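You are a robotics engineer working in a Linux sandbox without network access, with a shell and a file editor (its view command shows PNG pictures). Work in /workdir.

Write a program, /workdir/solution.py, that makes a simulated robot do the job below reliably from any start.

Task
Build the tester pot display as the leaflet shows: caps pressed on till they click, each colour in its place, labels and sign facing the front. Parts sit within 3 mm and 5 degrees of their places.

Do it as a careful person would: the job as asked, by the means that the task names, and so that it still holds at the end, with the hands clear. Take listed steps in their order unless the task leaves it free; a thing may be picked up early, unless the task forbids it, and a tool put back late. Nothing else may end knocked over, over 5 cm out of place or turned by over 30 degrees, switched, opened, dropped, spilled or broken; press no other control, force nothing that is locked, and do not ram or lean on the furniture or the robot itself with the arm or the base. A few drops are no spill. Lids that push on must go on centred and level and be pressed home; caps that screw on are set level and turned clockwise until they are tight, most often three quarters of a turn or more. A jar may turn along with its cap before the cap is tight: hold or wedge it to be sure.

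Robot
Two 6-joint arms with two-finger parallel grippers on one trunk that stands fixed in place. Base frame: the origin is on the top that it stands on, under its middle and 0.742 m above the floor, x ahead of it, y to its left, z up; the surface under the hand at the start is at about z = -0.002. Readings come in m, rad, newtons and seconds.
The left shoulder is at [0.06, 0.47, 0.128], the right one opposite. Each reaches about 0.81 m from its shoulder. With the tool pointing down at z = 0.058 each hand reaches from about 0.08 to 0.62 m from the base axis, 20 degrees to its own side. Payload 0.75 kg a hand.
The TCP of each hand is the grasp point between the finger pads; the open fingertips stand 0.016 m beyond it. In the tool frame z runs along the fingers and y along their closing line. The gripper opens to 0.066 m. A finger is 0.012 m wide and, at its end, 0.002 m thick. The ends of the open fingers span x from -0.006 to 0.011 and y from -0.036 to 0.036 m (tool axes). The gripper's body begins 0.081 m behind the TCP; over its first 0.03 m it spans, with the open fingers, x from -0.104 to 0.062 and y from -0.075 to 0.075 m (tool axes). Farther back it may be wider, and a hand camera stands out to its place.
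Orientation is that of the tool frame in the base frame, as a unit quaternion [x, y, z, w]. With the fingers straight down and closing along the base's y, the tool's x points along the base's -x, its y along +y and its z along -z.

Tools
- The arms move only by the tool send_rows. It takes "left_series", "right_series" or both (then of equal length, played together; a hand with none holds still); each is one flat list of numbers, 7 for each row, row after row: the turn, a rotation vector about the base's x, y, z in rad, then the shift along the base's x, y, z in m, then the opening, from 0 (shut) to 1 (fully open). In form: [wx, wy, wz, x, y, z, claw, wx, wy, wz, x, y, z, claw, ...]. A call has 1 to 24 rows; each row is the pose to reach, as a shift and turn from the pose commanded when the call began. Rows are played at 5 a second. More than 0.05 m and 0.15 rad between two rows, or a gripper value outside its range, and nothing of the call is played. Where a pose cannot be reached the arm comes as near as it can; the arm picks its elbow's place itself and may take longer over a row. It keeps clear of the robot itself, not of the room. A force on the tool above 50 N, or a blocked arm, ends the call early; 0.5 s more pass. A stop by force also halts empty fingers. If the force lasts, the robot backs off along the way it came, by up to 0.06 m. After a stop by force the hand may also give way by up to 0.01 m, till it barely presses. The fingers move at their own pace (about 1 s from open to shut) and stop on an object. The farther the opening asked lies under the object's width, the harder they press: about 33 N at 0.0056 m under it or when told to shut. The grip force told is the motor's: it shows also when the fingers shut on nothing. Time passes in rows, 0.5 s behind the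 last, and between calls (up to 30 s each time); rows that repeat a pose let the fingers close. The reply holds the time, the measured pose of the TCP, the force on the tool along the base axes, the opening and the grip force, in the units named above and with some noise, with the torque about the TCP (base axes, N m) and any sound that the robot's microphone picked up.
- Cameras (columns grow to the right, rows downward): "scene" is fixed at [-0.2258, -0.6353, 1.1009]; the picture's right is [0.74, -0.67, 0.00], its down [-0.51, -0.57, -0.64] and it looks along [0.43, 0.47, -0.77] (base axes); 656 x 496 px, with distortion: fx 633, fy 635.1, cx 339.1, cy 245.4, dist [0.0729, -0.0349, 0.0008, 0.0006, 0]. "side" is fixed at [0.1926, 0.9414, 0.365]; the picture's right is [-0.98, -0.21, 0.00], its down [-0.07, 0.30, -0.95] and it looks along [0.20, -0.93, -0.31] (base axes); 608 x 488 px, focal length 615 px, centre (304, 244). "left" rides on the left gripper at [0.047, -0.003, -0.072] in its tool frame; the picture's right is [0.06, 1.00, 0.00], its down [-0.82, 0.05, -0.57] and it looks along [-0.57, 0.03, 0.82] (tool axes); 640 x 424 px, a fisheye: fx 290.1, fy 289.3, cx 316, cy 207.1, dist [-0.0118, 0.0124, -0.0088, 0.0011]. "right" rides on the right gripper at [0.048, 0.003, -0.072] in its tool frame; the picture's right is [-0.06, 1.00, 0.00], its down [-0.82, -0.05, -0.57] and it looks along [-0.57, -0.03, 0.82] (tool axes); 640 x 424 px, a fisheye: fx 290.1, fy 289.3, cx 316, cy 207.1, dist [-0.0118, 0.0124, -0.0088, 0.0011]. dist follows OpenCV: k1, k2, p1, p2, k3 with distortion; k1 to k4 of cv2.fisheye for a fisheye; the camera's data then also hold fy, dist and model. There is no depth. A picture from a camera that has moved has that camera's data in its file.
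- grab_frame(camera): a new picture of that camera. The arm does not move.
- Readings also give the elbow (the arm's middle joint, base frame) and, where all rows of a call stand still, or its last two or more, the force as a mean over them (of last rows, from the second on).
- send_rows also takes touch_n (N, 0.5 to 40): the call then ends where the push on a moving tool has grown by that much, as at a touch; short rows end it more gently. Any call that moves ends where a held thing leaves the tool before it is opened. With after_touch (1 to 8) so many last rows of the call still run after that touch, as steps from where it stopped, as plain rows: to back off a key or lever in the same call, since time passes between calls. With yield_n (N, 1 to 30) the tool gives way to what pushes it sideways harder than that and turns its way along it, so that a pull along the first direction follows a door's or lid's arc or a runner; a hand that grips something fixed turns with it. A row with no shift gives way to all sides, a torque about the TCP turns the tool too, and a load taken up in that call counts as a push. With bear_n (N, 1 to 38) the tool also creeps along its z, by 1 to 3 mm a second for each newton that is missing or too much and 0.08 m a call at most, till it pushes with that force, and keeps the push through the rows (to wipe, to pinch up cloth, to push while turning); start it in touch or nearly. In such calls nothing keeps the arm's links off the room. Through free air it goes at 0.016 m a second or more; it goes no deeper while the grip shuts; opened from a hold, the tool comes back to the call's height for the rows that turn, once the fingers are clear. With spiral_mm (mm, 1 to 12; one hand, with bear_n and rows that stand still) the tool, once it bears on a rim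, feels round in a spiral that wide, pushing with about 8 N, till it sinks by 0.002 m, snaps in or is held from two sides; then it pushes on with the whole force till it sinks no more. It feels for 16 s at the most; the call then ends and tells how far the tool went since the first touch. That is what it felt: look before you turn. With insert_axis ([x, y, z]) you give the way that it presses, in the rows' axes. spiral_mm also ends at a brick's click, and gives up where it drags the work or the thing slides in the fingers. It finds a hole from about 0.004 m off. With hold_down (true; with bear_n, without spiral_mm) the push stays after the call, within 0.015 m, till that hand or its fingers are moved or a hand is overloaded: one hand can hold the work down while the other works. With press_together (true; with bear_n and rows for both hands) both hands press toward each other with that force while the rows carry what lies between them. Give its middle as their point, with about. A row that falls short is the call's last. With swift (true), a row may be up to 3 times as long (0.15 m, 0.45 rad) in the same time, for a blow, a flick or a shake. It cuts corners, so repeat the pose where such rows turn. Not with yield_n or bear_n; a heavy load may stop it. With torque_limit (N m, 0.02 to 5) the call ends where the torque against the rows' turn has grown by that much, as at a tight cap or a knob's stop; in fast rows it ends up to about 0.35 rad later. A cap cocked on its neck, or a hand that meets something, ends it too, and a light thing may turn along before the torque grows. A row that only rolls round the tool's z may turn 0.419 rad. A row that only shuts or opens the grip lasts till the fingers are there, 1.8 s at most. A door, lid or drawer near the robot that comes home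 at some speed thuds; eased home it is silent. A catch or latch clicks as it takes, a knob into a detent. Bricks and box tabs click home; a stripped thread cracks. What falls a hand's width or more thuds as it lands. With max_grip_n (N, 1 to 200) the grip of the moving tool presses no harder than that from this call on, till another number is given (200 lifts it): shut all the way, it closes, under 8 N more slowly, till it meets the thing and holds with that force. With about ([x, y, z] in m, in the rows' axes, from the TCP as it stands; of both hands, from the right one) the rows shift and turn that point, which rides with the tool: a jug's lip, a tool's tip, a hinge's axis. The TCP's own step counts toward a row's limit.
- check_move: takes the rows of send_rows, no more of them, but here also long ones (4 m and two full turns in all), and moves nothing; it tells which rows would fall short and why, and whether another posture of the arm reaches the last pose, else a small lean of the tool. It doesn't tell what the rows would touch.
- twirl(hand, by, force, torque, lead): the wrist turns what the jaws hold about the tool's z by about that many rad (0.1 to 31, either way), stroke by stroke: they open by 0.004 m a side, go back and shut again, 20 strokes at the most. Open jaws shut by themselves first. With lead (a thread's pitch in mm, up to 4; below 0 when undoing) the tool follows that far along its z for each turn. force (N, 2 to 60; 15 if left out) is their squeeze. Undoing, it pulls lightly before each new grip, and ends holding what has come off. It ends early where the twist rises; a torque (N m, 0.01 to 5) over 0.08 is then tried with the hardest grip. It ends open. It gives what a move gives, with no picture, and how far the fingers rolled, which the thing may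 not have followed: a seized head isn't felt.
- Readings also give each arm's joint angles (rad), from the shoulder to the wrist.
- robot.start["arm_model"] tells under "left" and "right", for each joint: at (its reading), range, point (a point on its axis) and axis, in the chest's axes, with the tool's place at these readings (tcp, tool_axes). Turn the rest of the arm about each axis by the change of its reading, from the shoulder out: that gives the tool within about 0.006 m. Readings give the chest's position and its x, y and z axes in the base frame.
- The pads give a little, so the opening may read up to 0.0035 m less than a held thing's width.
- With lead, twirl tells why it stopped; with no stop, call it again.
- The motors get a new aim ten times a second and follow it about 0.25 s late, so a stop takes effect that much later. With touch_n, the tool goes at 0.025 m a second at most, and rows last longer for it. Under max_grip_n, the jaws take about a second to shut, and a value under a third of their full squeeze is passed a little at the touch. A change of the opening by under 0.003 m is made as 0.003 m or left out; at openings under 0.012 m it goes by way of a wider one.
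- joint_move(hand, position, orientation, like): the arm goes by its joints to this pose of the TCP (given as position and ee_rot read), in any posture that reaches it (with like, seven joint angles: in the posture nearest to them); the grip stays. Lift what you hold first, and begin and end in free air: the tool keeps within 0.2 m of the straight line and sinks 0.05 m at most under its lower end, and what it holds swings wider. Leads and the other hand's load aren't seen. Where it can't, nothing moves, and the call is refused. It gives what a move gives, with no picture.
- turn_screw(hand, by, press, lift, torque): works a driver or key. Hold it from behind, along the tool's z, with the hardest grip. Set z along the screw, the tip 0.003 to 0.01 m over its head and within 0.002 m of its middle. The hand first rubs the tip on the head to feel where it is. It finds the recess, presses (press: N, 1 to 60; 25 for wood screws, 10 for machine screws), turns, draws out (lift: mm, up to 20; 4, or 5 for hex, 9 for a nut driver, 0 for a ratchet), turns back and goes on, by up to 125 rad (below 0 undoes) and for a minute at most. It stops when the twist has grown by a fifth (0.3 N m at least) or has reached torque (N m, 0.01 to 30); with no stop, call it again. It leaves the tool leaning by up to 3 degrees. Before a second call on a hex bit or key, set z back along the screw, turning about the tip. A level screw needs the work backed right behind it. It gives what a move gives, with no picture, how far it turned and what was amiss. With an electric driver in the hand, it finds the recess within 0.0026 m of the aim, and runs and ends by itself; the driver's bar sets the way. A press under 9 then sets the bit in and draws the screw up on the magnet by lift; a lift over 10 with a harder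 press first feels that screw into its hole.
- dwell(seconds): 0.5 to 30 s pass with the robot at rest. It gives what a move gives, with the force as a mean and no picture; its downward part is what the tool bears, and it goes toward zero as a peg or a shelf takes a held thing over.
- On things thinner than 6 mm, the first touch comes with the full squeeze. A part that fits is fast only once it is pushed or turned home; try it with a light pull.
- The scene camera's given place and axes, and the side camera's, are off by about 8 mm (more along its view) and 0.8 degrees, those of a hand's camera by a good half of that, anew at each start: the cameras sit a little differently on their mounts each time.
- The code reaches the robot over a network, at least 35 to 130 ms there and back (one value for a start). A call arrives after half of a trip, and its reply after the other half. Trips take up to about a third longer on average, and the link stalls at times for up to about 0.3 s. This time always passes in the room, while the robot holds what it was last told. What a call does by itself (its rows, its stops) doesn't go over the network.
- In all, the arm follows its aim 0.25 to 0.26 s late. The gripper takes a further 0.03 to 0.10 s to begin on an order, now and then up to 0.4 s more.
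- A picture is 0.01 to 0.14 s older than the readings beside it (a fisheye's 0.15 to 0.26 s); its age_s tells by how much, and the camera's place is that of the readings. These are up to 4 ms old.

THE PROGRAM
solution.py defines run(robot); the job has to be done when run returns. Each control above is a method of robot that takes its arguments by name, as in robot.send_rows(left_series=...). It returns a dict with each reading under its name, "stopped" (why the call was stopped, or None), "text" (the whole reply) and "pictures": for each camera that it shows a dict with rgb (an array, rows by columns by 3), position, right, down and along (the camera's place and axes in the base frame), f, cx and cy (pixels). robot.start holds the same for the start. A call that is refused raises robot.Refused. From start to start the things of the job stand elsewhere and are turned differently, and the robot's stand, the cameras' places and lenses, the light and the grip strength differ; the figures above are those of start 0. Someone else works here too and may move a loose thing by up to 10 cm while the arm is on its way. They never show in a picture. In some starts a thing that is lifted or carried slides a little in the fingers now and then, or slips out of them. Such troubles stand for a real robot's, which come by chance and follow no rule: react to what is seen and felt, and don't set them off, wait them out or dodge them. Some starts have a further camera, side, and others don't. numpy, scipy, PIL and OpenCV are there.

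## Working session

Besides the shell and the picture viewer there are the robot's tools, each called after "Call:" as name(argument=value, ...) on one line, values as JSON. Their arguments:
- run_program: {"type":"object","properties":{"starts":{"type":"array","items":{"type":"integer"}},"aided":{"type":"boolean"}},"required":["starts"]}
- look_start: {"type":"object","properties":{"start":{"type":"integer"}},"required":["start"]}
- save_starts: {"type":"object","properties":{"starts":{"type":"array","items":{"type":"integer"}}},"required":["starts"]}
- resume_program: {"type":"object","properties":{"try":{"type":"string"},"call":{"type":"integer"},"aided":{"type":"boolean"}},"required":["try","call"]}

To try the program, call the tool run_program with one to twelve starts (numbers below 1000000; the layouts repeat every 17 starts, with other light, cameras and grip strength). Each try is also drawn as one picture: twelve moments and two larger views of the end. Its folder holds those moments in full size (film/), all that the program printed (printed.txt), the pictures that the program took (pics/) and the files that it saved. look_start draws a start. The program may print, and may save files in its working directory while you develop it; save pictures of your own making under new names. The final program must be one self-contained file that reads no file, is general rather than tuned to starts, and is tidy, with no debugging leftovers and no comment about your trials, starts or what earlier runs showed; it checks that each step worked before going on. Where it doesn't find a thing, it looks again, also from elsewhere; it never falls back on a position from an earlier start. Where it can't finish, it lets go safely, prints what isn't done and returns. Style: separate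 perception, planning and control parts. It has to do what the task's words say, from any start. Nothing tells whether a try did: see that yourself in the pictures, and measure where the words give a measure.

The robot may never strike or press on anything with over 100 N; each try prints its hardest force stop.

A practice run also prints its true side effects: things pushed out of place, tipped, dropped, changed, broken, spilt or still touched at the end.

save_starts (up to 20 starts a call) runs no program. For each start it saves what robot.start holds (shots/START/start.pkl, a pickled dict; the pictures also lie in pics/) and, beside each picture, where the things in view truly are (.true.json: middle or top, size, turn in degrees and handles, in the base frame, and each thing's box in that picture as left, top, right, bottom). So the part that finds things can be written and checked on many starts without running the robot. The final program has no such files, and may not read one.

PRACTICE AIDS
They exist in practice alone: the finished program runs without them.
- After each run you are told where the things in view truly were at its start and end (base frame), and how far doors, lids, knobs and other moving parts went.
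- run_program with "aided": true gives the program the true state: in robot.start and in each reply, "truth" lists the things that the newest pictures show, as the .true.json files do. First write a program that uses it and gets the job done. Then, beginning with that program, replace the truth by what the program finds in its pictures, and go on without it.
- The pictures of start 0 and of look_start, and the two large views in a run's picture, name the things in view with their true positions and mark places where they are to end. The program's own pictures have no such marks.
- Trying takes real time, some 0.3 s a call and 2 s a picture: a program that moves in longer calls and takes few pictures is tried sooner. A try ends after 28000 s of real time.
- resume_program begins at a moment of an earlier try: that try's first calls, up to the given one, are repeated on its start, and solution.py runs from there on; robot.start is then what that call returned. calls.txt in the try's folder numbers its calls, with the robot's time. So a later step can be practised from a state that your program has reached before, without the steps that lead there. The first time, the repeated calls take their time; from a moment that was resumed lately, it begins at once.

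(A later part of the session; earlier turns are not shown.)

```bash
cd /workdir && cp solution.py dev/servo_exp.py && cat src/10_geometry.py src/20_solids.py
```

```text
"""Build the tester pot display with two arms and their hand cameras.

The file has five parts: geometry, the shapes of the kit, perception, planning and control.
Lengths are in metres, angles in radians, and a pose is a 4 x 4 matrix in the robot's base frame.
"""
import itertools
from dataclasses import dataclass, field, replace

import cv2
import numpy as np
from scipy.optimize import least_squares, linear_sum_assignment
from scipy.spatial.transform import Rotation

MM = 0.001
DEG = np.pi / 180


class Setback(Exception):
    """A step did not work out; the caller may look again and try another way."""


# ======================================================================================
# Geometry
# ======================================================================================

def shift(x=0.0, y=0.0, z=0.0):
    x, y, z = np.broadcast_arrays(x, y, z)
    pose = np.tile(np.eye(4), x.shape + (1, 1))
    pose[..., 0, 3], pose[..., 1, 3], pose[..., 2, 3] = x, y, z
    return pose


def turn(axis, angle):
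    """Rotation about the x (0), y (1) or z (2) axis; the angle may be an array."""
    angle = np.asarray(angle, float)
    i, j = (axis + 1) % 3, (axis + 2) % 3
    pose = np.tile(np.eye(4), angle.shape + (1, 1))
    pose[..., i, i] = pose[..., j, j] = np.cos(angle)
    pose[..., j, i] = np.sin(angle)
    pose[..., i, j] = -pose[..., j, i]
    return pose


def make_pose(rotation, position):
    pose = np.eye(4)
    pose[:3, :3], pose[:3, 3] = rotation, position
    return pose


def from_twist(twist):
    """Pose from a shift and a rotation vector."""
    return make_pose(cv2.Rodrigues(np.asarray(twist[3:], float))[0], twist[:3])


def to_twist(pose):
    return np.r_[pose[:3, 3], Rotation.from_matrix(pose[:3, :3]).as_rotvec()]


def invert(pose):
    return np.linalg.inv(pose)


def carry(pose, points):
    """Points of a frame in its parent frame; several poses give several sets of points."""
    points = np.asarray(points)
    if pose.ndim == 2:
        return points @ pose[:3, :3].T + pose[:3, 3]
    return points @ np.swapaxes(pose[..., :3, :3], -1, -2) + pose[..., None, :3, 3]


def unit(vectors):
    return vectors / (np.linalg.norm(vectors, axis=-1, keepdims=True) + 1e-12)


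def wrap(angle, period=2 * np.pi):
    return (angle + period / 2) % period - period / 2


def heading(pose):
    return np.arctan2(pose[..., 1, 0], pose[..., 0, 0])


def lean(pose):
    """Angle between the pose's z axis and its parent's."""
    return np.arccos(np.clip(pose[..., 2, 2], -1, 1))


def blend(start, end, count):
    """Poses along the straight way from start (left out) to end."""
    step = to_twist(invert(start) @ end)
    return np.array([start @ from_twist(step * share) for share in np.arange(1, count + 1) / count])


class Linkage:
    """Kinematics of one arm: waist, shoulder, elbow, forearm roll, wrist pitch, wrist roll."""

    UPPER = np.array([0.05964, 0.0, 0.3])
    FOREARM = 0.3
    HAND = 0.1997
    LOWEST = np.array([-2.95, -1.75, 0.42, -2.95, 0.22, -2.95])
    HIGHEST = np.array([2.95, 1.15, 2.95, 2.95, 2.05, 2.95])

    def __init__(self, side, stand_error=np.zeros(5)):
        self.sign = 1 if side == "left" else -1
        self.root = shift(0.06, 0.47 * self.sign, 0.128) @ from_twist(np.r_[stand_error, 0])
        self.shoulder = self.root[:3, 3]

    def frames(self, joints):
        """Frames of the upper arm, the forearm and the tool; joints may be an array of postures."""
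        q = np.moveaxis(np.asarray(joints, float), -1, 0)
        upper = self.root @ turn(2, -self.sign * q[0]) @ turn(1, q[1])
        fore = upper @ shift(*self.UPPER) @ turn(1, q[2])
        wrist = fore @ shift(z=self.FOREARM) @ turn(2, -self.sign * q[3]) @ turn(1, q[4])
        return upper, fore, wrist @ turn(2, -self.sign * q[5]) @ shift(z=self.HAND)

    def tool(self, joints):
        return self.frames(joints)[2]

    def solve(self, tool):
        """Elbow-up joint angles for tool poses; a pose out of reach gets the stretched arm."""
        tool = invert(self.root) @ tool
        wrist = tool[..., :3, 3] - self.HAND * tool[..., :3, 2]
        out, up = np.hypot(wrist[..., 0], wrist[..., 1]), wrist[..., 2]
        upper, kink = np.linalg.norm(self.UPPER), np.arctan2(self.UPPER[0], self.UPPER[2])
        cosine = (out ** 2 + up ** 2 - upper ** 2 - self.FOREARM ** 2) / (2 * upper * self.FOREARM)
        bend = np.arccos(np.clip(cosine, -1, 1))
        waist = np.arctan2(wrist[..., 1], wrist[..., 0])
        pitch = np.arctan2(out, up) - kink - np.arctan2(self.FOREARM * np.sin(bend),
                                                        upper + self.FOREARM * np.cos(bend))
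        rest = turn(1, -pitch - bend - kink) @ turn(2, -waist) @ tool
        return np.stack([-self.sign * waist, pitch, bend + kink,
                         -self.sign * np.arctan2(rest[..., 1, 2], rest[..., 0, 2]), lean(rest),
                         -self.sign * np.arctan2(rest[..., 2, 1], -rest[..., 2, 0])], -1)

    def allows(self, joints):
        return ((joints >= self.LOWEST) & (joints <= self.HIGHEST)).all(-1)

    def jacobian(self, joints, point=(0, 0, 0)):
        """Shift of a point of the tool, and turn of the tool, for each joint's motion."""
        tools = self.tool(joints + np.vstack([np.zeros(6), 1e-5 * np.eye(6)])) @ shift(*point)
        turns = Rotation.from_matrix(tools[1:, :3, :3] @ tools[0, :3, :3].T).as_rotvec()
        return np.hstack([tools[1:, :3, 3] - tools[0, :3, 3], turns]).T / 1e-5

    def weight_torques(self, joints):
        """Torque that the weight of the links puts on each joint."""
        upper, fore, tool = self.frames(joints + np.vstack([np.zeros(6), 1e-5 * np.eye(6)]))
        elbow, wrist = fore[:, 2, 3], tool[:, 2, 3] - self.HAND * tool[:, 2, 2]
        energy = 9.81 * (0.4 * elbow + 0.375 * (elbow + wrist) + 0.6 * (wrist + 0.08 * tool[:, 2, 2]))
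        return (energy[0] - energy[1:]) / 1e-5


class Solids:
    """A set of boxes and drums, for lines of sight and for clearances."""

    def __init__(self, poses=(), halves=(), drums=()):
        self.poses = np.array(poses, float).reshape(-1, 4, 4)
        self.halves = np.array(halves, float).reshape(-1, 3)
        self.drums = np.array(drums, bool).reshape(-1)

    def __add__(self, other):
        return Solids(np.r_[self.poses, other.poses], np.r_[self.halves, other.halves],
                      np.r_[self.drums, other.drums])

    def at(self, pose):
        return Solids(pose @ self.poses, self.halves, self.drums)

    def grown(self, margin):
        return Solids(self.poses, np.maximum(self.halves + margin, 0.2 * MM), self.drums)

    def __getitem__(self, chosen):
        return Solids(self.poses[chosen], self.halves[chosen], self.drums[chosen])

    def local(self, points):
        return (points[None] - self.poses[:, None, :3, 3]) @ self.poses[:, :3, :3]

    def distances(self, points):
        """Signed distance of each point from each solid."""
        local = np.abs(self.local(points))
        excess = local - self.halves[:, None]
        radial = np.hypot(local[self.drums, :, 0], local[self.drums, :, 1])
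        excess[self.drums, :, 0] = radial - self.halves[self.drums, :1]
        excess[self.drums, :, 1] = -1
        outside = np.maximum(excess, 0)
        deepest = np.maximum(np.maximum(excess[..., 0], excess[..., 1]), excess[..., 2])
        return np.sqrt(np.einsum("mnk,mnk->mn", outside, outside)) + np.minimum(deepest, 0)

    def distance(self, points):
        return self.distances(points).min(0, initial=1.0)

    def clearances(self, clouds, radii, most=30 * MM):
        """How far each cloud of balls keeps from the solids, up to some distance."""
        centres = clouds.mean(1)
        extents = (np.linalg.norm(clouds - centres[:, None], axis=2) + radii).max(1)
        close, result = self.distances(centres) < extents + most, np.full(len(clouds), most)
        for index in np.flatnonzero(close.any(1)):
            rows = close[index]
            distances = self[index].distances(clouds[rows].reshape(-1, 3)).reshape(rows.sum(), -1)
            result[rows] = np.minimum(result[rows], (distances - radii).min(1))
        return result

    def hide(self, eye, points):
        """Which points lie behind a solid, seen from the eye."""
        start = self.local(eye[None])
        ray = self.local(points) - start
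        ray[np.abs(ray) < 1e-9] = 1e-9
        middle, span = -start / ray, self.halves[:, None] / np.abs(ray)
        flat, foot = ray[self.drums, :, :2], start[self.drums, :, :2]
        square = (flat ** 2).sum(-1)
        nearest = -(flat * foot).sum(-1) / square
        chord = nearest ** 2 - ((foot ** 2).sum(-1) - self.halves[self.drums, :1] ** 2) / square
        middle[self.drums, :, :2] = nearest[..., None]
        span[self.drums, :, :2] = np.where(chord > 0, np.sqrt(np.abs(chord)), -1)[..., None]
        enter, leave = (middle - span).max(-1), (middle + span).min(-1)
        return ((enter < leave) & (enter < 1) & (leave > 0)).any(0)


def box(low, high):
    low, high = np.array(low, float), np.array(high, float)
    return Solids(shift(*(low + high) / 2), (high - low) / 2, [False])


def drum(radius, bottom, top, x=0.0, y=0.0):
    return Solids(shift(x, y, (bottom + top) / 2), [radius, radius, (top - bottom) / 2], [True])


def rod(start, end, radius):
    axis = unit(end - start)
    side = unit(np.cross(axis, [0.3, 0.5, 0.8]))
    pose = make_pose(np.c_[side, np.cross(axis, side), axis], (start + end) / 2)
    return Solids(pose, [radius, radius, np.linalg.norm(end - start) / 2], [True])


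UP = np.array([0.0, 0.0, 1.0])


class Shape:
    """What a kind of thing looks like: its solids, and the edges that a picture shows of it.

    An edge sample holds its place, its direction (as long as the piece it stands for), the normals
    of the two faces that meet there, and the way to its darker side if that is known.
    `tone` is -1 for a thing darker than what lies round it and 1 for a lighter one.
    """

    def __init__(self, tone=0, spacing=3 * MM):
        self.tone, self.spacing = tone, spacing
        self.solids = Solids()
        self.edges = np.zeros((0, 5, 3))
        self.flanks = np.zeros((0, 6))

    def _shares(self, length, least=2):
        count = max(least, int(round(length / self.spacing)))
        return (np.arange(count)[:, None] + 0.5) / count

    def _add(self, points, pieces, first, second, darker=None):
        darker = self.tone * (np.asarray(first) + second) if darker is None else darker
        self.edges = np.r_[self.edges, np.stack(np.broadcast_arrays(points, pieces, first, second, darker), 1)]

    def line(self, start, end, first, second, darker=None):
        start, way = np.array(start, float), np.subtract(end, start)
        shares = self._shares(np.linalg.norm(way))
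        self._add(start + shares * way, way / len(shares), np.array(first, float), np.array(second, float), darker)

    def circle(self, radius, z, x=0.0, y=0.0, face=1, sunk=False):
        """The rim of a drum's top (face 1) or bottom (face -1), or that of a hole sunk into a top."""
        angles = 2 * np.pi * self._shares(2 * np.pi * radius, least=12)[:, 0]
        out = np.c_[np.cos(angles), np.sin(angles), 0 * angles]
        pieces = np.cross(UP, out) * 2 * np.pi * radius / len(angles)
        self._add([x, y, z] + radius * out, pieces, face * UP, face * UP if sunk else out, -out if sunk else None)

    def flank(self, radius, bottom, top, x=0.0, y=0.0, top_radius=None):
        """A round side, whose outline depends on where it is seen from."""
        growth = 0 if top_radius is None else top_radius - radius
        shares = self._shares(top - bottom)
        rows = np.broadcast_arrays(x, y, bottom + shares * (top - bottom), radius + shares * growth,
                                   growth / (top - bottom), (top - bottom) / len(shares))
        self.flanks = np.r_[self.flanks, np.hstack(rows)]

    def add_drum(self, radius, bottom, top, x=0.0, y=0.0, rims=(-1, 1)):
        self.solids += drum(radius, bottom, top, x, y)
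        self.flank(radius, bottom, top, x, y)
        for face in rims:
            self.circle(radius, top if face > 0 else bottom, x, y, face)

    def add_box(self, length, width, bottom, top, foot=True):
        self.solids += box([-length / 2, -width / 2, bottom], [length / 2, width / 2, top])
        middle, half = np.array([0, 0, bottom + top]) / 2, np.diag([length, width, top - bottom]) / 2
        for axis, a, b in itertools.product(range(3), (-1, 1), (-1, 1)):
            first, second = a * half[axis - 1], b * half[axis - 2]
            centre = middle + first + second
            if foot or centre[2] >= middle[2]:
                self.line(centre - half[axis], centre + half[axis], unit(first), unit(second))

    def add_shape(self, other, pose):
        """Take in another shape, which stands upright at a pose in this one's frame."""
        edges = other.edges @ pose[:3, :3].T
        edges[:, 0] += pose[:3, 3]
        self.edges = np.r_[self.edges, edges]
        self.flanks = np.r_[self.flanks, np.c_[carry(pose, other.flanks[:, :3]), other.flanks[:, 3:]]]
        self.solids += other.solids.at(pose)

    def skin(self, spacing):
        """Points on the edges and the round sides, about one in each cube of that size."""
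        ring = np.array([[1, 0, 0], [0, 1, 0], [-1, 0, 0], [0, -1, 0]])
        points = np.r_[self.edges[:, 0], (self.flanks[:, None, :3] + self.flanks[:, None, 3:4] * ring).reshape(-1, 3)]
        return points[np.unique(np.floor(points / spacing + 0.01), axis=0, return_index=True)[1]]

    def outline(self, eye):
        """Places, directions and darker sides of the edges that face an eye in the thing's frame."""
        points, pieces, first, second, darker = np.moveaxis(self.edges, 1, 0)
        sight = unit(eye - points)
        facing = np.sort([(first * sight).sum(1), (second * sight).sum(1)], 0)
        crease = (facing[0] > 0) & ((first * second).sum(1) < 0.99)
        keep = (facing[1] > 0.08) & ~(crease & (facing[0] < 0.15))
        parts = [(points[keep], pieces[keep], (darker * ~crease[:, None])[keep])]
        centres, (radii, slopes, lengths) = self.flanks[:, :3], self.flanks[:, 3:].T
        offset = eye - centres
        cosine = (radii + slopes * offset[:, 2]) / (np.hypot(offset[:, 0], offset[:, 1]) + 1e-9)
        keep = np.abs(cosine) < 0.97
        for sign in (-1, 1):
            angles = np.arctan2(offset[:, 1], offset[:, 0]) + sign * np.arccos(np.clip(cosine, -1, 1))
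            out = np.c_[np.cos(angles), np.sin(angles), 0 * angles]
            parts.append(((centres + radii[:, None] * out)[keep],
                          ((UP + slopes[:, None] * out) * lengths[:, None])[keep], self.tone * out[keep]))
        points, pieces, darker = (np.vstack(column) for column in zip(*parts))
        keep = ~self.solids.grown(-0.6 * MM).hide(eye, points)
        return points[keep], pieces[keep], darker[keep]
```

```bash
cd /workdir && cat src/25_kit.py src/27_kinds.py
```

```text
# ======================================================================================
# The kit and the hand (each thing's frame lies in the middle of its underside; -y is its front)
# ======================================================================================

BASE_SIZE = (270 * MM, 186 * MM, 26 * MM)
RECESS_RADIUS, SOCKET_RADIUS = 22.1 * MM, 10.35 * MM
PITCH, FRONT_ROW = 64 * MM, -61 * MM
SHORT_SOCKET, LONG_SOCKET = (105 * MM, 3 * MM), (73 * MM, 67 * MM)
POT_RADIUS, POT_HEIGHT = 20.3 * MM, 52 * MM
LABEL_ANGLE, LABEL_HEIGHTS = 65 * DEG, (9 * MM, 36 * MM)
POST_RADIUS, PEG_RADIUS = 10 * MM, 5 * MM
SHORT_POST, LONG_POST = (56 * MM, 77 * MM), (106 * MM, 132 * MM)
CAP_RADIUS, CAP_HEIGHT = 9.45 * MM, 19 * MM
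SHELF_WIDTH, SHELF_THICKNESS = 54 * MM, 10 * MM
ARCH_WIDTH, ARCH_HEIGHT = 18.8 * MM, 80 * MM
SIGN_SIZE, SWATCHES = (152 * MM, 4 * MM, 70 * MM), np.arange(-4, 5) * 15.2 * MM
RACK_HEIGHT, RACK_HOLES = 21 * MM, np.array([-90, -30, 30, 90]) * MM


def row_of(count):
    return (np.arange(count) - (count - 1) / 2) * PITCH


def base_shape():
    shape = Shape(tone=-1, spacing=5 * MM)
    length, width, height = BASE_SIZE
    shape.add_box(length, width, 0, height, foot=False)
    for x in row_of(4):
        shape.circle(RECESS_RADIUS, height, x, FRONT_ROW, sunk=True)
    for (x, y), sign in itertools.product((SHORT_SOCKET, LONG_SOCKET), (-1, 1)):
        shape.circle(SOCKET_RADIUS, height, sign * x, y, sunk=True)
    return shape


def pot_shape(with_label=False):
    shape = Shape(spacing=3 * MM)
    shape.add_drum(POT_RADIUS, 0, 38 * MM, rims=())
    shape.add_drum(21 * MM, 38 * MM, POT_HEIGHT - MM, rims=())
    shape.circle(20.6 * MM, POT_HEIGHT)
    shape.circle(POT_RADIUS - 0.2 * MM, 1.8 * MM, face=-1)
    if with_label:
        for side in (-1, 1):
            out = np.array([side * np.sin(LABEL_ANGLE), -np.cos(LABEL_ANGLE), 0])
            shape.line(*(POT_RADIUS * out + z * UP for z in LABEL_HEIGHTS), out, out)
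    return shape


def post_shape(shoulder, height):
    shape = Shape(spacing=3 * MM)
    shape.add_drum(POST_RADIUS, 0, shoulder, rims=(1,))
    shape.circle(POST_RADIUS - 0.2 * MM, 1.5 * MM, face=-1)
    shape.add_drum(PEG_RADIUS, shoulder, height - 1.5 * MM, rims=())
    shape.circle(3.6 * MM, height)
    shape.solids += drum(3.6 * MM, shoulder, height)
    return shape


def cap_shape():
    shape = Shape(tone=-1, spacing=2 * MM)
    shape.add_drum(CAP_RADIUS, 0, 16 * MM)
    shape.circle(6 * MM, CAP_HEIGHT)
    shape.solids += drum(6 * MM, 0, CAP_HEIGHT)
    return shape


def shelf_shape(recesses, hole):
    shape = Shape(tone=1, spacing=5 * MM)
    shape.add_box(2 * hole + 32 * MM, SHELF_WIDTH, 0, SHELF_THICKNESS)
    for x in row_of(recesses):
        shape.circle(RECESS_RADIUS, SHELF_THICKNESS, x, sunk=True)
    for x in (-hole, hole):
        shape.circle(5.5 * MM, SHELF_THICKNESS, x, sunk=True)
    return shape


def arch_shape():
    shape = Shape(tone=-1, spacing=4 * MM)
    shape.add_box(169 * MM, ARCH_WIDTH, 63.3 * MM, ARCH_HEIGHT)
    for side in (-1, 1):
        shape.add_drum(9.1 * MM, 0, 63.3 * MM, side * LONG_SOCKET[0], rims=(-1,))
        ends = [(x, side * 2.6 * MM, ARCH_HEIGHT) for x in (-77 * MM, 77 * MM)]
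        shape.line(*ends, UP, UP, darker=(0, -side, 0))
    return shape


def sign_shape():
    shape, front = Shape(spacing=5 * MM), (0, -1, 0)
    length, thickness, height = SIGN_SIZE
    shape.add_box(length, thickness, 0, height)
    for x, side in itertools.product(SWATCHES, (-1, 1)):
        low, high = ((x + side * 6.8 * MM, -thickness / 2, z) for z in (17.5 * MM, 34.5 * MM))
        shape.line(low, high, front, front)
    for z in (17.5 * MM, 34.5 * MM):
        shape.line((SWATCHES[0], -thickness / 2, z), (SWATCHES[-1], -thickness / 2, z), front, front)
    return shape


def rack_shape():
    shape = Shape(spacing=5 * MM)
    shape.add_box(236 * MM, 50 * MM, 0, RACK_HEIGHT)
    for x in RACK_HOLES:
        shape.circle(11.6 * MM, RACK_HEIGHT, x, sunk=True)
    return shape


def cup_shape():
    shape = Shape(spacing=4 * MM)
    shape.add_drum(25 * MM, 0, 75 * MM)
    shape.circle(21.6 * MM, 75 * MM, sunk=True)
    return shape


def leaflet_shape():
    shape = Shape(tone=1, spacing=10 * MM)
    shape.add_box(420 * MM, 4 * MM, 0, 301 * MM)
    shape.solids += box([-0.21, 0, 0], [0.21, 0.06, 0.28]) + box([-0.21, 0, 0], [0.21, 0.12, 0.17])
    return shape


DOWNWARD = np.diag([-1.0, 1, -1, 1])
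PADS = np.array([3, 0, 8]) * MM
FULL_GAP = 66 * MM


def hand_pose(x, y, z, yaw, tilt=0.0):
    """The tool's pose with the fingers down, its camera looking toward `yaw` and raised by `tilt`."""
    return shift(x, y, z) @ turn(2, yaw) @ turn(1, -tilt) @ DOWNWARD


def finger_shape(gap):
    """The two straight edges of each finger that the hand's own camera sees against the room."""
    shape = Shape(spacing=1.5 * MM)
    toward_camera = (1, 0, 0)
    for sign in (-1, 1):
        outer = (np.array([[8.86, 2.66, 14], [17.34, 21.22, -28]]) * MM + [0, gap / 2, 0]) * [1, sign, 1]
        inner = (np.array([[-2.17, 0.22, 14], [-20.25, 5.31, -36]]) * MM + [0, gap / 2, 0]) * [1, sign, 1]
        shape.line(*outer, toward_camera, toward_camera, darker=(0, -sign, 0))
        shape.line(*inner, toward_camera, toward_camera, darker=(0, sign, 0))
    return shape


def finger_hulls(gap):
    """Corners of convex pieces that together cover the fingers, in the tool frame."""
    blade = [(8.5, 0, 16.5), (8.5, 2, 16.5), (-1.3, 0, 16.5), (-1.3, 2, 16.5), (20, 5.5, -38), (19.5, 25.5, -38),
             (-34, 8, -70), (-34, 33, -70), (10, 8, -62), (10, 33, -62)]
    angles = np.linspace(0, 2 * np.pi, 14, endpoint=False)
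    knuckle = [(14.5 + 13.5 * np.cos(a), y, -52.5 + 14.5 * np.sin(a)) for a in angles for y in (6.5, 32)]
    carriage = list(itertools.product((-34, 16), (12, 42), (-85, -58)))
    rail = list(itertools.product((-25, 20), (-40, 45), (-95, -78)))
    return [(np.array(piece) * MM + [0, gap / 2, 0]) * [1, sign, 1]
            for piece in (blade, knuckle, carriage, rail) for sign in (-1, 1)]


def arm_solids(linkage, joints, with_hand=True):
    upper, fore, tool = linkage.frames(joints)
    elbow, wrist = fore[:3, 3], carry(tool, [0, 0, -linkage.HAND])
    solids = rod(linkage.shoulder, carry(upper, [0, 0, 0.32]), 35 * MM) + rod(elbow, wrist, 42 * MM)
    if with_hand:
        solids += (box([-0.03, -0.07, -0.085], [0.03, 0.07, 0.018]) + box([-0.04, -0.08, -0.23], [0.065, 0.08, -0.06])
                   + box([-0.11, -0.03, -0.16], [0, 0.03, -0.08])).at(tool)
    return solids


def robot_solids(table):
    """The trunk and the feet of the arms."""
    solids = drum(58 * MM, table, 0.06) + drum(40 * MM, table, 1.0)
    for y in (-0.47, 0.47):
        solids += drum(108 * MM, table, 20 * MM, 0.06, y) + drum(68 * MM, table, 0.16, 0.06, y)
    return solids


@dataclass(eq=False)
class Kind:
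    """A kind of thing. Its colours, as shares of white, show at its probe points from any side.

    `period` is the turn about z after which it looks the same (0 if it is round), and `rests` are
    its poses when it rests on a level top, the upright one first.
    """
    name: str
    shape: Shape
    colours: list
    probes: np.ndarray
    period: float
    rests: list = field(default_factory=lambda: [np.eye(4)])
    stands_out: bool = True
    sure: float = 0.55

    def __post_init__(self):
        self.probes = np.array(self.probes, float).reshape(-1, 3)
        self.skin = self.shape.skin(8 * MM)
        self.height = self.shape.edges[:, 0, 2].max()
        self.middle = self.height / 2 * UP
        self.reach = np.linalg.norm(self.skin - self.middle, axis=1).max()


def lattice(xs, ys, zs):
    return np.array(list(itertools.product(xs, ys, zs))) * MM


def on_side(half_width):
    return [shift(z=half_width) @ turn(0, sign * np.pi / 2) for sign in (1, -1)]


def upside_down(height):
    return shift(z=height) @ turn(0, np.pi)


WHITE, BLACK, WOOD, CREAM = (1.0, 1.0, 1.0), (0.2, 0.2, 0.2), (0.68, 0.53, 0.35), (0.7, 0.6, 0.42)
PAINTS = {"red": (0.89, 0.28, 0.28), "orange": (1.04, 0.6, 0.23), "yellow": (1.01, 0.95, 0.3),
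          "green": (0.44, 0.79, 0.35), "teal": (0.3, 0.75, 0.78), "blue": (0.27, 0.39, 0.81),
          "purple": (0.55, 0.37, 0.73), "pink": (1.08, 0.72, 0.92), "grey": (0.5, 0.52, 0.54)}

BASE = Kind("base", base_shape(), [(0.31, 0.45, 0.41)], lattice((-125, -60, 0, 60, 125), (-85, -25, 30, 85), [26]),
            2 * np.pi)
POT = Kind("pot", pot_shape(), list(PAINTS.values()), lattice([0], [0], [47]), 0,
           [np.eye(4), on_side(21 * MM)[0], upside_down(POT_HEIGHT)])
LABELLED_POT = pot_shape(with_label=True)
POSTS = {name: Kind(name, post_shape(*size), [WOOD], lattice([0], [0], np.linspace(15, size[0] / MM - 4, 3)), 0,
                    [np.eye(4), on_side(POST_RADIUS)[0]], stands_out=False, sure=0.39)
         for name, size in (("short post", SHORT_POST), ("long post", LONG_POST))}
CAP = Kind("cap", cap_shape(), [BLACK], lattice([0], [0], [9]), 0,
           [np.eye(4), on_side(CAP_RADIUS)[0], upside_down(CAP_HEIGHT)])
SHELVES = {name: Kind(name, shelf_shape(count, hole), [WHITE],
                      lattice(np.linspace(-hole, hole, 5) / MM * 1.1, (-20, 20), [10]), np.pi,
                      [np.eye(4), upside_down(SHELF_THICKNESS)])
           for name, count, hole in (("long shelf", 3, SHORT_SOCKET[0]), ("short shelf", 2, LONG_SOCKET[0]))}
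ARCH = Kind("arch", arch_shape(), [BLACK], np.r_[lattice((-70, -25, 25, 70), [0], [72]), lattice((-73, 73), [0], [30])],
            np.pi, [np.eye(4), on_side(ARCH_WIDTH / 2)[0], upside_down(ARCH_HEIGHT)])
SIGN = Kind("sign", sign_shape(), [(0.17, 0.27, 0.22)], lattice((-60, -20, 20, 60), [0], (39, 64)),
            2 * np.pi, [np.eye(4), *on_side(SIGN_SIZE[1] / 2)], sure=0.37)
RACK = Kind("rack", rack_shape(), [(0.85, 0.72, 0.55)], lattice((-110, -60, 0, 60, 110), (-17, 17), [21]), np.pi,
            sure=0.45)
CUP = Kind("cup", cup_shape(), [(0.65, 0.17, 0.12), (0.8, 0.72, 0.1), (0.15, 0.2, 0.55)], lattice([0], [0], [30]), 0,
           sure=0.35)
LEAFLET = Kind("leaflet", leaflet_shape(), [WHITE], lattice((-195, -100, 0, 100, 195), [0], (15, 150)), 2 * np.pi,
               [shift(z=4 * MM) @ turn(0, -30 * DEG)])
```

```bash
cd /workdir && cat src/30_view.py src/40_search.py
```

```text
# ======================================================================================
# Perception: pictures and edge fits
# ======================================================================================

class Lens:
    """The fisheye of a hand camera."""

    FIELD = 62 * DEG

    def __init__(self, picture):
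        self.focal = np.array([picture["f"], picture.get("fy", picture["f"])])
        self.centre = np.array([picture["cx"], picture["cy"]])
        self.distortion = np.array(picture["dist"], float)[:4]
        self.height, self.width = picture["rgb"].shape[:2]
        self.rays = self.ray(np.dstack(np.meshgrid(np.arange(self.width), np.arange(self.height))))
        self.rays = self.rays.astype(np.float32)

    def _stretch(self, angle):
        square, (a, b, c, d) = np.minimum(angle * angle, 2.5), self.distortion.tolist()
        return 1 + square * (a + square * (b + square * (c + square * d)))

    def project(self, points):
        across = np.sqrt(points[..., 0] ** 2 + points[..., 1] ** 2) + 1e-9
        angle = np.arctan2(across, points[..., 2])
        scale = angle * self._stretch(angle) / across
        return points[..., :2] * scale[..., None] * self.focal.astype(points.dtype) + self.centre.astype(points.dtype)

    def ray(self, pixels):
        flat = (pixels - self.centre) / self.focal
        angle = radius = np.linalg.norm(flat, axis=-1, keepdims=True) + 1e-9
        for _ in range(5):
            angle = radius / self._stretch(angle)
        return np.concatenate([flat / radius * np.sin(angle), np.cos(angle)], -1)

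    def covered(self, corners, margin):
        """Pixels behind the convex hull of some points of the camera's frame."""
        corners = unit(corners)
        front = unit(corners.mean(0))
        right = unit(np.cross([0, 1, 0], front))
        flat = corners @ np.c_[right, np.cross(front, right)] / np.maximum(corners @ front, 0.02)[:, None]
        hull = corners[cv2.convexHull(flat.astype(np.float32), returnPoints=False)[:, 0]]
        walls = unit(np.cross(hull, np.roll(hull, 1, 0)))
        walls *= np.sign(walls @ front)[:, None]
        inside = (self.rays[::2, ::2] @ walls.T.astype(np.float32)).min(-1) > -margin
        return cv2.resize(inside.astype(np.uint8), (self.width, self.height)) > 0


def sample(image, pixels, outside=0):
    """Values of an image at an array of pixel places."""
    flat = np.asarray(pixels, np.float32).reshape(-1, 2)
    count = len(flat)
    rows = np.resize(flat, (count // 1024 + 1, 1024, 2)) if count else np.zeros((1, 1024, 2), np.float32)
    values = cv2.remap(image, rows, None, cv2.INTER_LINEAR, borderValue=outside)
    return values.reshape((-1,) + image.shape[2:])[:count].reshape(np.shape(pixels)[:-1] + image.shape[2:])


@dataclass(eq=False)
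class View:
    """One picture of a hand camera, with the arm's state at that moment."""
    side: str
    lens: Lens
    rgb: np.ndarray
    read_joints: np.ndarray
    gap: float
    pose: np.ndarray = None
    tool: np.ndarray = None
    clear: np.ndarray = None
    white: np.ndarray = None
    screens: Solids = field(default_factory=Solids)
    edge_fields: dict = field(default_factory=dict)

    @property
    def eye(self):
        return self.pose[:3, 3]

    def project(self, points):
        pose = self.pose.astype(points.dtype)
        return self.lens.project((points - pose[:3, 3]) @ pose[:3, :3])

    def colours(self, points):
        """The colours seen at some points, as shares of white."""
        return sample(self.rgb, self.project(points)) / self.white

    def shows(self, points, others=None):
        """Which points are in the picture, with nothing in front of them."""
        seen = sample(self.clear, self.project(points)) > 254
        screens = self.screens if others is None else self.screens + others
        seen[seen] = ~screens.hide(self.eye, points[seen])
        return seen


class EdgeEvidence:
    """Where a picture has edges close to those of a shape at a given pose."""

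    CHOICES = 3

    def __init__(self, shape, pose, view, others, reach):
        points, pieces, darker = shape.outline(carry(invert(pose), view.eye))
        seen = view.shows(carry(pose, points), others)
        points, pieces, darker = points[seen], pieces[seen], darker[seen]
        moved = view.project(carry(pose, points + 1e-4 * np.r_[np.zeros((1, 3)), np.eye(3)][:, None]))
        self.pixels, slopes = moved[0], (moved[1:] - moved[0]) / 1e-4
        along = np.einsum("nk,kni->ni", pieces, slopes)
        self.normals = unit(along)[:, ::-1] * [1, -1]
        pull = np.einsum("kni,ni->nk", slopes, self.normals)
        self.jacobian = np.c_[pull, np.cross(points, pull)]
        self.weights = np.minimum(np.linalg.norm(along, axis=1) / 4, 1)
        self.offsets, self.strengths = self._search(view, np.sign((pull * darker).sum(1)), reach)

    def _search(self, view, darker, reach):
        steps = np.arange(-reach - 2, reach + 2.1, 0.5)
        lines = self.pixels[:, None] + steps[:, None] * self.normals[:, None]
        beside = 1.2 * (self.normals[:, ::-1] * [1, -1])[:, None]
        profile = sum(sample(view.rgb, lines + k * beside).astype(np.float32) for k in (-1, 0, 1)) / 3
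        profile = (profile[:, :-2] + profile[:, 1:-1] + profile[:, 2:]) / 3
        change = profile[:, 4:] - profile[:, :-4]
        grey = change.mean(-1)
        size = np.sqrt(grey ** 2 + 1.5 * ((change - grey[..., None]) ** 2).sum(-1))
        size = np.where(darker[:, None] * grey > 0, 0.15 * size, size)
        usable = sample(view.clear, lines[:, 4:-4]) > 254
        before, peak, after = size[:, :-2], size[:, 1:-1], size[:, 2:]
        floor = 2.5 + 0.035 * profile[:, 3:-3].mean(-1)
        strength = np.where((peak >= before) & (peak > after) & usable, peak ** 2 / (peak ** 2 + floor ** 2), 0)
        strength *= np.sqrt(peak / (peak.max(1, keepdims=True, initial=0) + 1e-6))
        place = steps[4:-4] + 0.25 * (before - after) / np.minimum(before - 2 * peak + after, -1e-6)
        best = np.argsort(-strength, 1)[:, :self.CHOICES]
        strength = np.take_along_axis(strength, best, 1)
        return np.where(strength > 0, np.take_along_axis(place, best, 1), 0), strength

    def match(self, twist, spread):
        """For each sample, how far the likeliest edge lies from it and how much that counts."""
        misses = self.offsets - (self.jacobian @ twist)[:, None]
        trust = self.strengths / (1 + (misses / spread) ** 2) ** 2
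        rows, best = np.arange(len(misses)), trust.argmax(1)
        return misses[rows, best], trust[rows, best] * self.weights

    def equations(self, twist, spread, wobble):
        """Normal equations of the pose, loosened by how much the camera's own pose may wobble."""
        misses, trust = self.match(twist, spread)
        weighted = self.jacobian.T * trust / max(0.5 * spread, 0.7) ** 2
        matrix = weighted @ self.jacobian
        loosen = np.linalg.inv(np.eye(6) + matrix * wobble ** 2)
        return loosen @ matrix, loosen @ (weighted @ misses)


@dataclass
class Fit:
    pose: np.ndarray
    information: np.ndarray
    support: float
    amount: float

    def spread(self, point=(0, 0, 0)):
        """Uncertainty of a point of the thing, along the thing's axes."""
        lever = np.c_[np.eye(3), np.cross(np.eye(3), point).T]
        return np.sqrt(np.diag(lever @ np.linalg.inv(self.information + np.eye(6)) @ lever.T))


def freedom(x, y, z, about_x, about_y, about_z):
    """How far a pose may be off, in millimetres and degrees."""
    return np.array([x * MM, y * MM, z * MM, about_x * DEG, about_y * DEG, about_z * DEG])


def fit_pose(shape, pose, views, leeway, others=None, reaches=(8, 4, 2), expected=None, frame=None,
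             wobble=freedom(0.25, 0.25, 0.25, 0.1, 0.1, 0.1)):
    """Move a shape onto the edges in some pictures.

    `leeway` tells how far it may be from the expected pose, along the axes of `frame`
    (by default its own). The fit's support is the share of its visible edges that were found.
    """
    expected = pose if expected is None else expected
    frame = expected if frame is None else frame
    for reach in reaches:
        evidence = [EdgeEvidence(shape, pose, view, others, reach) for view in views]
        evidence = [each for each in evidence if len(each.weights) > 3]
        local = invert(frame) @ pose
        adjoint = np.kron(np.eye(2), local[:3, :3])
        adjoint[:3, 3:] = np.cross(local[:3, 3], local[:3, :3].T).T
        prior = adjoint / leeway[:, None]
        strayed = to_twist(invert(frame) @ pose @ invert(expected) @ frame) / leeway
        twist, information = np.zeros(6), np.zeros((6, 6))
        for spread in np.geomspace(reach, max(0.4 * reach, 1.2), 5):
            terms = [each.equations(twist, spread, wobble) for each in evidence]
            information = sum((matrix for matrix, _ in terms), np.zeros((6, 6)))
            pull = sum(vector for _, vector in terms) - prior.T @ (strayed + prior @ twist)
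            twist = twist + np.linalg.solve(information + prior.T @ prior, pull)
        pose = pose @ from_twist(twist)
    amount = sum(each.weights.sum() for each in evidence)
    found = sum(each.match(twist, 2.0)[1].sum() for each in evidence)
    return Fit(pose, (information + information.T) / 2, found / (amount + 3), amount)


def edge_field(view, blur):
    """Edge directions as doubled angles, weighted by how clear each edge is, and blurred."""
    if blur not in view.edge_fields:
        red, green, blue = cv2.split(cv2.GaussianBlur(view.rgb.astype(np.float32), (0, 0), 0.9))
        grey = (red + green + blue) / 3
        xx = yy = xy = 0
        for channel in (grey, 1.2 * (red - grey), 1.2 * (green - grey), 1.2 * (blue - grey)):
            dx, dy = (cv2.Sobel(channel, cv2.CV_32F, a, b, scale=0.25) for a, b in ((1, 0), (0, 1)))
            xx, yy, xy = xx + dx * dx, yy + dy * dy, xy + dx * dy
        energy = xx + yy
        ridge = energy / (cv2.dilate(energy, np.ones((5, 5))) + 1e-6)
        scale = ridge * (view.clear > 0) / (energy + (2.5 + 0.035 * grey) ** 2)
        blurred = cv2.GaussianBlur(cv2.merge([(xx - yy) * scale, 2 * xy * scale]), (0, 0), blur)
        view.edge_fields[blur] = np.uint8(np.clip(blurred * max(1.3, 0.8 * blur) * 100 + 128.5, 0, 255))
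    return view.edge_fields[blur]


def edge_agreement(view, blur, start, end):
    """How well the picture's edges run along short pieces between pixels, and how much each piece counts."""
    dx, dy = np.moveaxis(end - start, -1, 0)
    square = dx * dx + dy * dy + 1e-9
    value = (sample(edge_field(view, blur), start) - np.float32(128)) / 100
    weight = np.minimum(np.sqrt(square), 1.5) * (sample(view.clear, start) > 254)
    return weight * (value[..., 0] * (dy * dy - dx * dx) - 2 * value[..., 1] * dx * dy) / square, weight


def edge_scores(shape, poses, views, blur, round_thing=False, samples=40):
    """How well the edges of a shape agree with the pictures, for many poses at once."""
    found, possible = np.zeros(len(poses)), np.zeros(len(poses))
    middle = shape.edges[:, 0].mean(0)
    centres, sight = carry(poses, middle[None])[:, 0], 0.5 + np.ptp(shape.edges[:, 0])
    for view in views:
        pixels = view.project(centres)
        index = np.flatnonzero((np.abs(pixels - view.lens.centre) < view.lens.centre + 30).all(1)
                               & (np.linalg.norm(centres - view.eye, axis=1) < sight))
        if not len(index):
            continue
        placed = poses[index]
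        eyes = np.einsum("nij,ni->nj", placed[:, :3, :3], view.eye - centres[index])
        if round_thing:
            placed = placed @ turn(2, np.arctan2(eyes[:, 1], eyes[:, 0]))
            eyes = np.c_[np.hypot(eyes[:, 0], eyes[:, 1]), 0 * index, eyes[:, 2]]
        groups = np.round(unit(eyes) * 3.5) @ [1, 16, 256]
        placed = (invert(view.pose) @ placed).astype(np.float32)
        for group in np.unique(groups):
            members = np.flatnonzero(groups == group)
            points, pieces, _ = shape.outline(middle + np.median(eyes[members], 0))
            pick = np.unique(np.linspace(0, len(points) - 1, samples).astype(int))[:len(points)]
            ends = np.r_[points[pick], points[pick] + 0.3 * pieces[pick]].astype(np.float32)
            for chunk in np.array_split(members, len(members) // 3000 + 1):
                pixels = view.lens.project(carry(placed[chunk], ends))
                agreement, weight = edge_agreement(view, blur, *np.split(pixels, 2, axis=1))
                found[index[chunk]] += agreement.sum(1)
                possible[index[chunk]] += weight.sum(1)
    return found / (possible + 0.4 * samples)


def grid(*spans):
    """All combinations of values from -limit to limit, for (limit, step) pairs."""
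    axes = [np.arange(-round(limit / step), round(limit / step) + 1) * step for limit, step in spans]
    return [axis.ravel() for axis in np.meshgrid(*axes, indexing="ij")]


# ======================================================================================
# Perception: finding things
# ======================================================================================

def likeness(colours, wanted):
    """From 0 to 1: how much each colour is like each wanted one, in hue more than in lightness."""
    colours, wanted = colours + np.float32(0.1), np.array(wanted, np.float32) + np.float32(0.1)
    norms, wanted_norms = np.sqrt(np.einsum("nk,nk->n", colours, colours))[:, None], np.linalg.norm(wanted, axis=1)
    tolerance = 0.055 + 0.25 * np.arccos(np.minimum(wanted.sum(1) / wanted_norms / 3 ** 0.5, 1))
    hue = 1 - colours @ wanted.T / (norms * wanted_norms)
    return np.exp(-hue / tolerance ** 2 - (np.log(norms / wanted_norms) / 0.55) ** 2)


def colour_agreement(points, views, wanted):
    """For each point and wanted colour, how well the pictures agree that it has this colour."""
    points = points.astype(np.float32)
    total, count = np.zeros((len(points), len(wanted))), np.full((len(points), 1), 0.3)
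    for view in views:
        offsets = points - view.eye.astype(np.float32)
        near = np.flatnonzero(np.einsum("nk,nk->n", offsets, offsets) < 0.55 ** 2)
        near = near[sample(view.clear, view.project(points[near])) > 254]
        total[near] += likeness(view.colours(points[near]), wanted)
        count[near] += 1
    return total / count


class Area:
    """A rectangle of the table in which to search."""

    def __init__(self, x, y, half_x, half_y=None):
        self.centre, self.half = np.array([x, y]), np.array([half_x, half_y or half_x])

    def spots(self, step, margin=0.0):
        """A grid over the area, and its shape."""
        counts = np.round((self.half + margin) / step).astype(int)
        return self.centre + np.stack(grid(*((count * step, step) for count in counts)), 1), 2 * counts + 1


WORKSPACE = Area(0.39, 0.0, 0.39, 0.68)


def colour_search(kind, rest, views, area, others):
    """The poses, for one way of resting, at which the colours fit a kind best, and how well they fit."""
    step = np.clip(kind.reach / 5, 2.5 * MM, 4 * MM) if kind.reach < 0.15 else 7 * MM
    count = 2000 if kind.stands_out else 30000
    probes = carry(rest, kind.probes)
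    middle = np.r_[probes[:, :2].mean(0), 0]
    probes -= middle
    spots, size = area.spots(step, margin=np.linalg.norm(probes[:, :2], axis=1).max())
    maps = {}
    for level in np.unique(np.round(probes[:, 2], 3)):
        points = np.c_[spots, np.full(len(spots), level)]
        agreement = colour_agreement(points, views, kind.colours).max(1).astype(np.float32).reshape(size)
        agreement -= 0.6 * kind.stands_out * cv2.blur(agreement, (int(2 * kind.reach / step) + 8,) * 2)
        likely = np.flatnonzero(agreement > 0.08)
        agreement.flat[likely[others.distance(points[likely]) < 2 * MM]] = 0
        maps[level] = agreement
    period = kind.period if abs(rest[2, 2]) > 0.999 or kind is LEAFLET else 2 * np.pi
    yaws = np.linspace(0, period, max(1, int(period * kind.reach / step / 1.5)), endpoint=False)
    inside = (np.abs(spots - area.centre) <= area.half + step / 2).all(1)
    found = []
    for yaw in yaws:
        score = sum(cv2.warpAffine(maps[np.round(z, 3)], np.array([[1, 0, -y / step], [0, 1, -x / step]]), size[::-1])
                    for x, y, z in carry(turn(2, yaw), probes)).ravel() * inside / len(probes)
        best = np.flatnonzero(score > 0.08)
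        found.append(np.c_[spots[best], np.full(len(best), yaw), score[best]][np.argsort(-score[best])[:count]])
    found = np.concatenate(found)
    x, y, yaw, scores = found[np.argsort(-found[:, 3])[:count]].T
    return shift(x, y) @ turn(2, yaw) @ shift(*-middle) @ rest, scores


def views_of(kind, pose, views, most=8):
    """The nearest of the views that show a fair part of a thing."""
    points = carry(pose, kind.skin[::len(kind.skin) // 12 + 1])
    good = [view for view in views if (sample(view.clear, view.project(points)) > 254).mean() > 0.25]
    return sorted(good, key=lambda view: np.linalg.norm(view.eye - points.mean(0)))[:most]


def overlaps(kind, pose, others):
    return (others.distance(carry(pose, (kind.skin + 0.1 * kind.middle) / 1.1)) < -MM).mean() > 0.2


def level_frame(kind, pose):
    return shift(*carry(pose, kind.middle))


def search(kind, rests, views, area, others):
    """Poses at which a kind may be, and how well colours and edges speak for each."""
    poses, scores = [], []
    for rest in rests:
        placed, hues = colour_search(kind, rest, views, area, others)
        round_thing = kind.period == 0 and abs(rest[2, 2]) > 0.999
        poses.append(placed)
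        scores.append(edge_scores(kind.shape, placed, views, 2.5, round_thing, samples=30) * np.sqrt(hues))
    return np.concatenate(poses), np.concatenate(scores)


def credit(kind, fit, views, others):
    """From 0 to 1: how surely a fit shows a thing of this kind."""
    hue = colour_agreement(carry(fit.pose, kind.probes), views, kind.colours).max(1).mean()
    if kind is SIGN:
        swatches = np.c_[SWATCHES, np.tile([-2 * MM, 26 * MM], (len(SWATCHES), 1))]
        hue = np.diag(colour_agreement(carry(fit.pose, swatches), views, list(PAINTS.values()))).mean()
    found = possible = 0
    for view in views:
        points, pieces, _ = kind.shape.outline(carry(invert(fit.pose), view.eye))
        seen = view.shows(carry(fit.pose, points), others)
        agreement, weight = edge_agreement(view, 1.2, *(view.project(carry(fit.pose, ends[seen]))
                                                        for ends in (points, points + 0.3 * pieces)))
        found, possible = found + agreement.sum(), possible + weight.sum()
    DBG.append((fit.support, found / (possible + 8), hue))  #dev
    return np.sqrt(fit.support * max(found, 0) / (possible + 8)) * min(1, 0.4 + 1.2 * hue)


def best_fits(kind, poses, scores, views, others, leeway, tries):
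    """Fits of a kind at the likeliest of some poses, each with a score from 0 to 1, the best first."""
    middles, found = carry(poses, kind.middle[None])[:, 0], []
    while len(found) < tries and scores.max(initial=0) > 0.04:
        best = scores.argmax()
        alike = np.abs(wrap(heading(poses) - heading(poses[best]), kind.period or 2 * np.pi)) < 0.5
        scores[(np.linalg.norm(middles - middles[best], axis=1) < 18 * MM) & (alike | (kind.period == 0))] = 0
        if overlaps(kind, poses[best], others):
            continue
        close = views_of(kind, poses[best], views)
        fit = fit_pose(kind.shape, poses[best], close, leeway, others, frame=level_frame(kind, poses[best]))
        found.append((credit(kind, fit, close, others), fit))
    return sorted(found, key=lambda each: -each[0])
```

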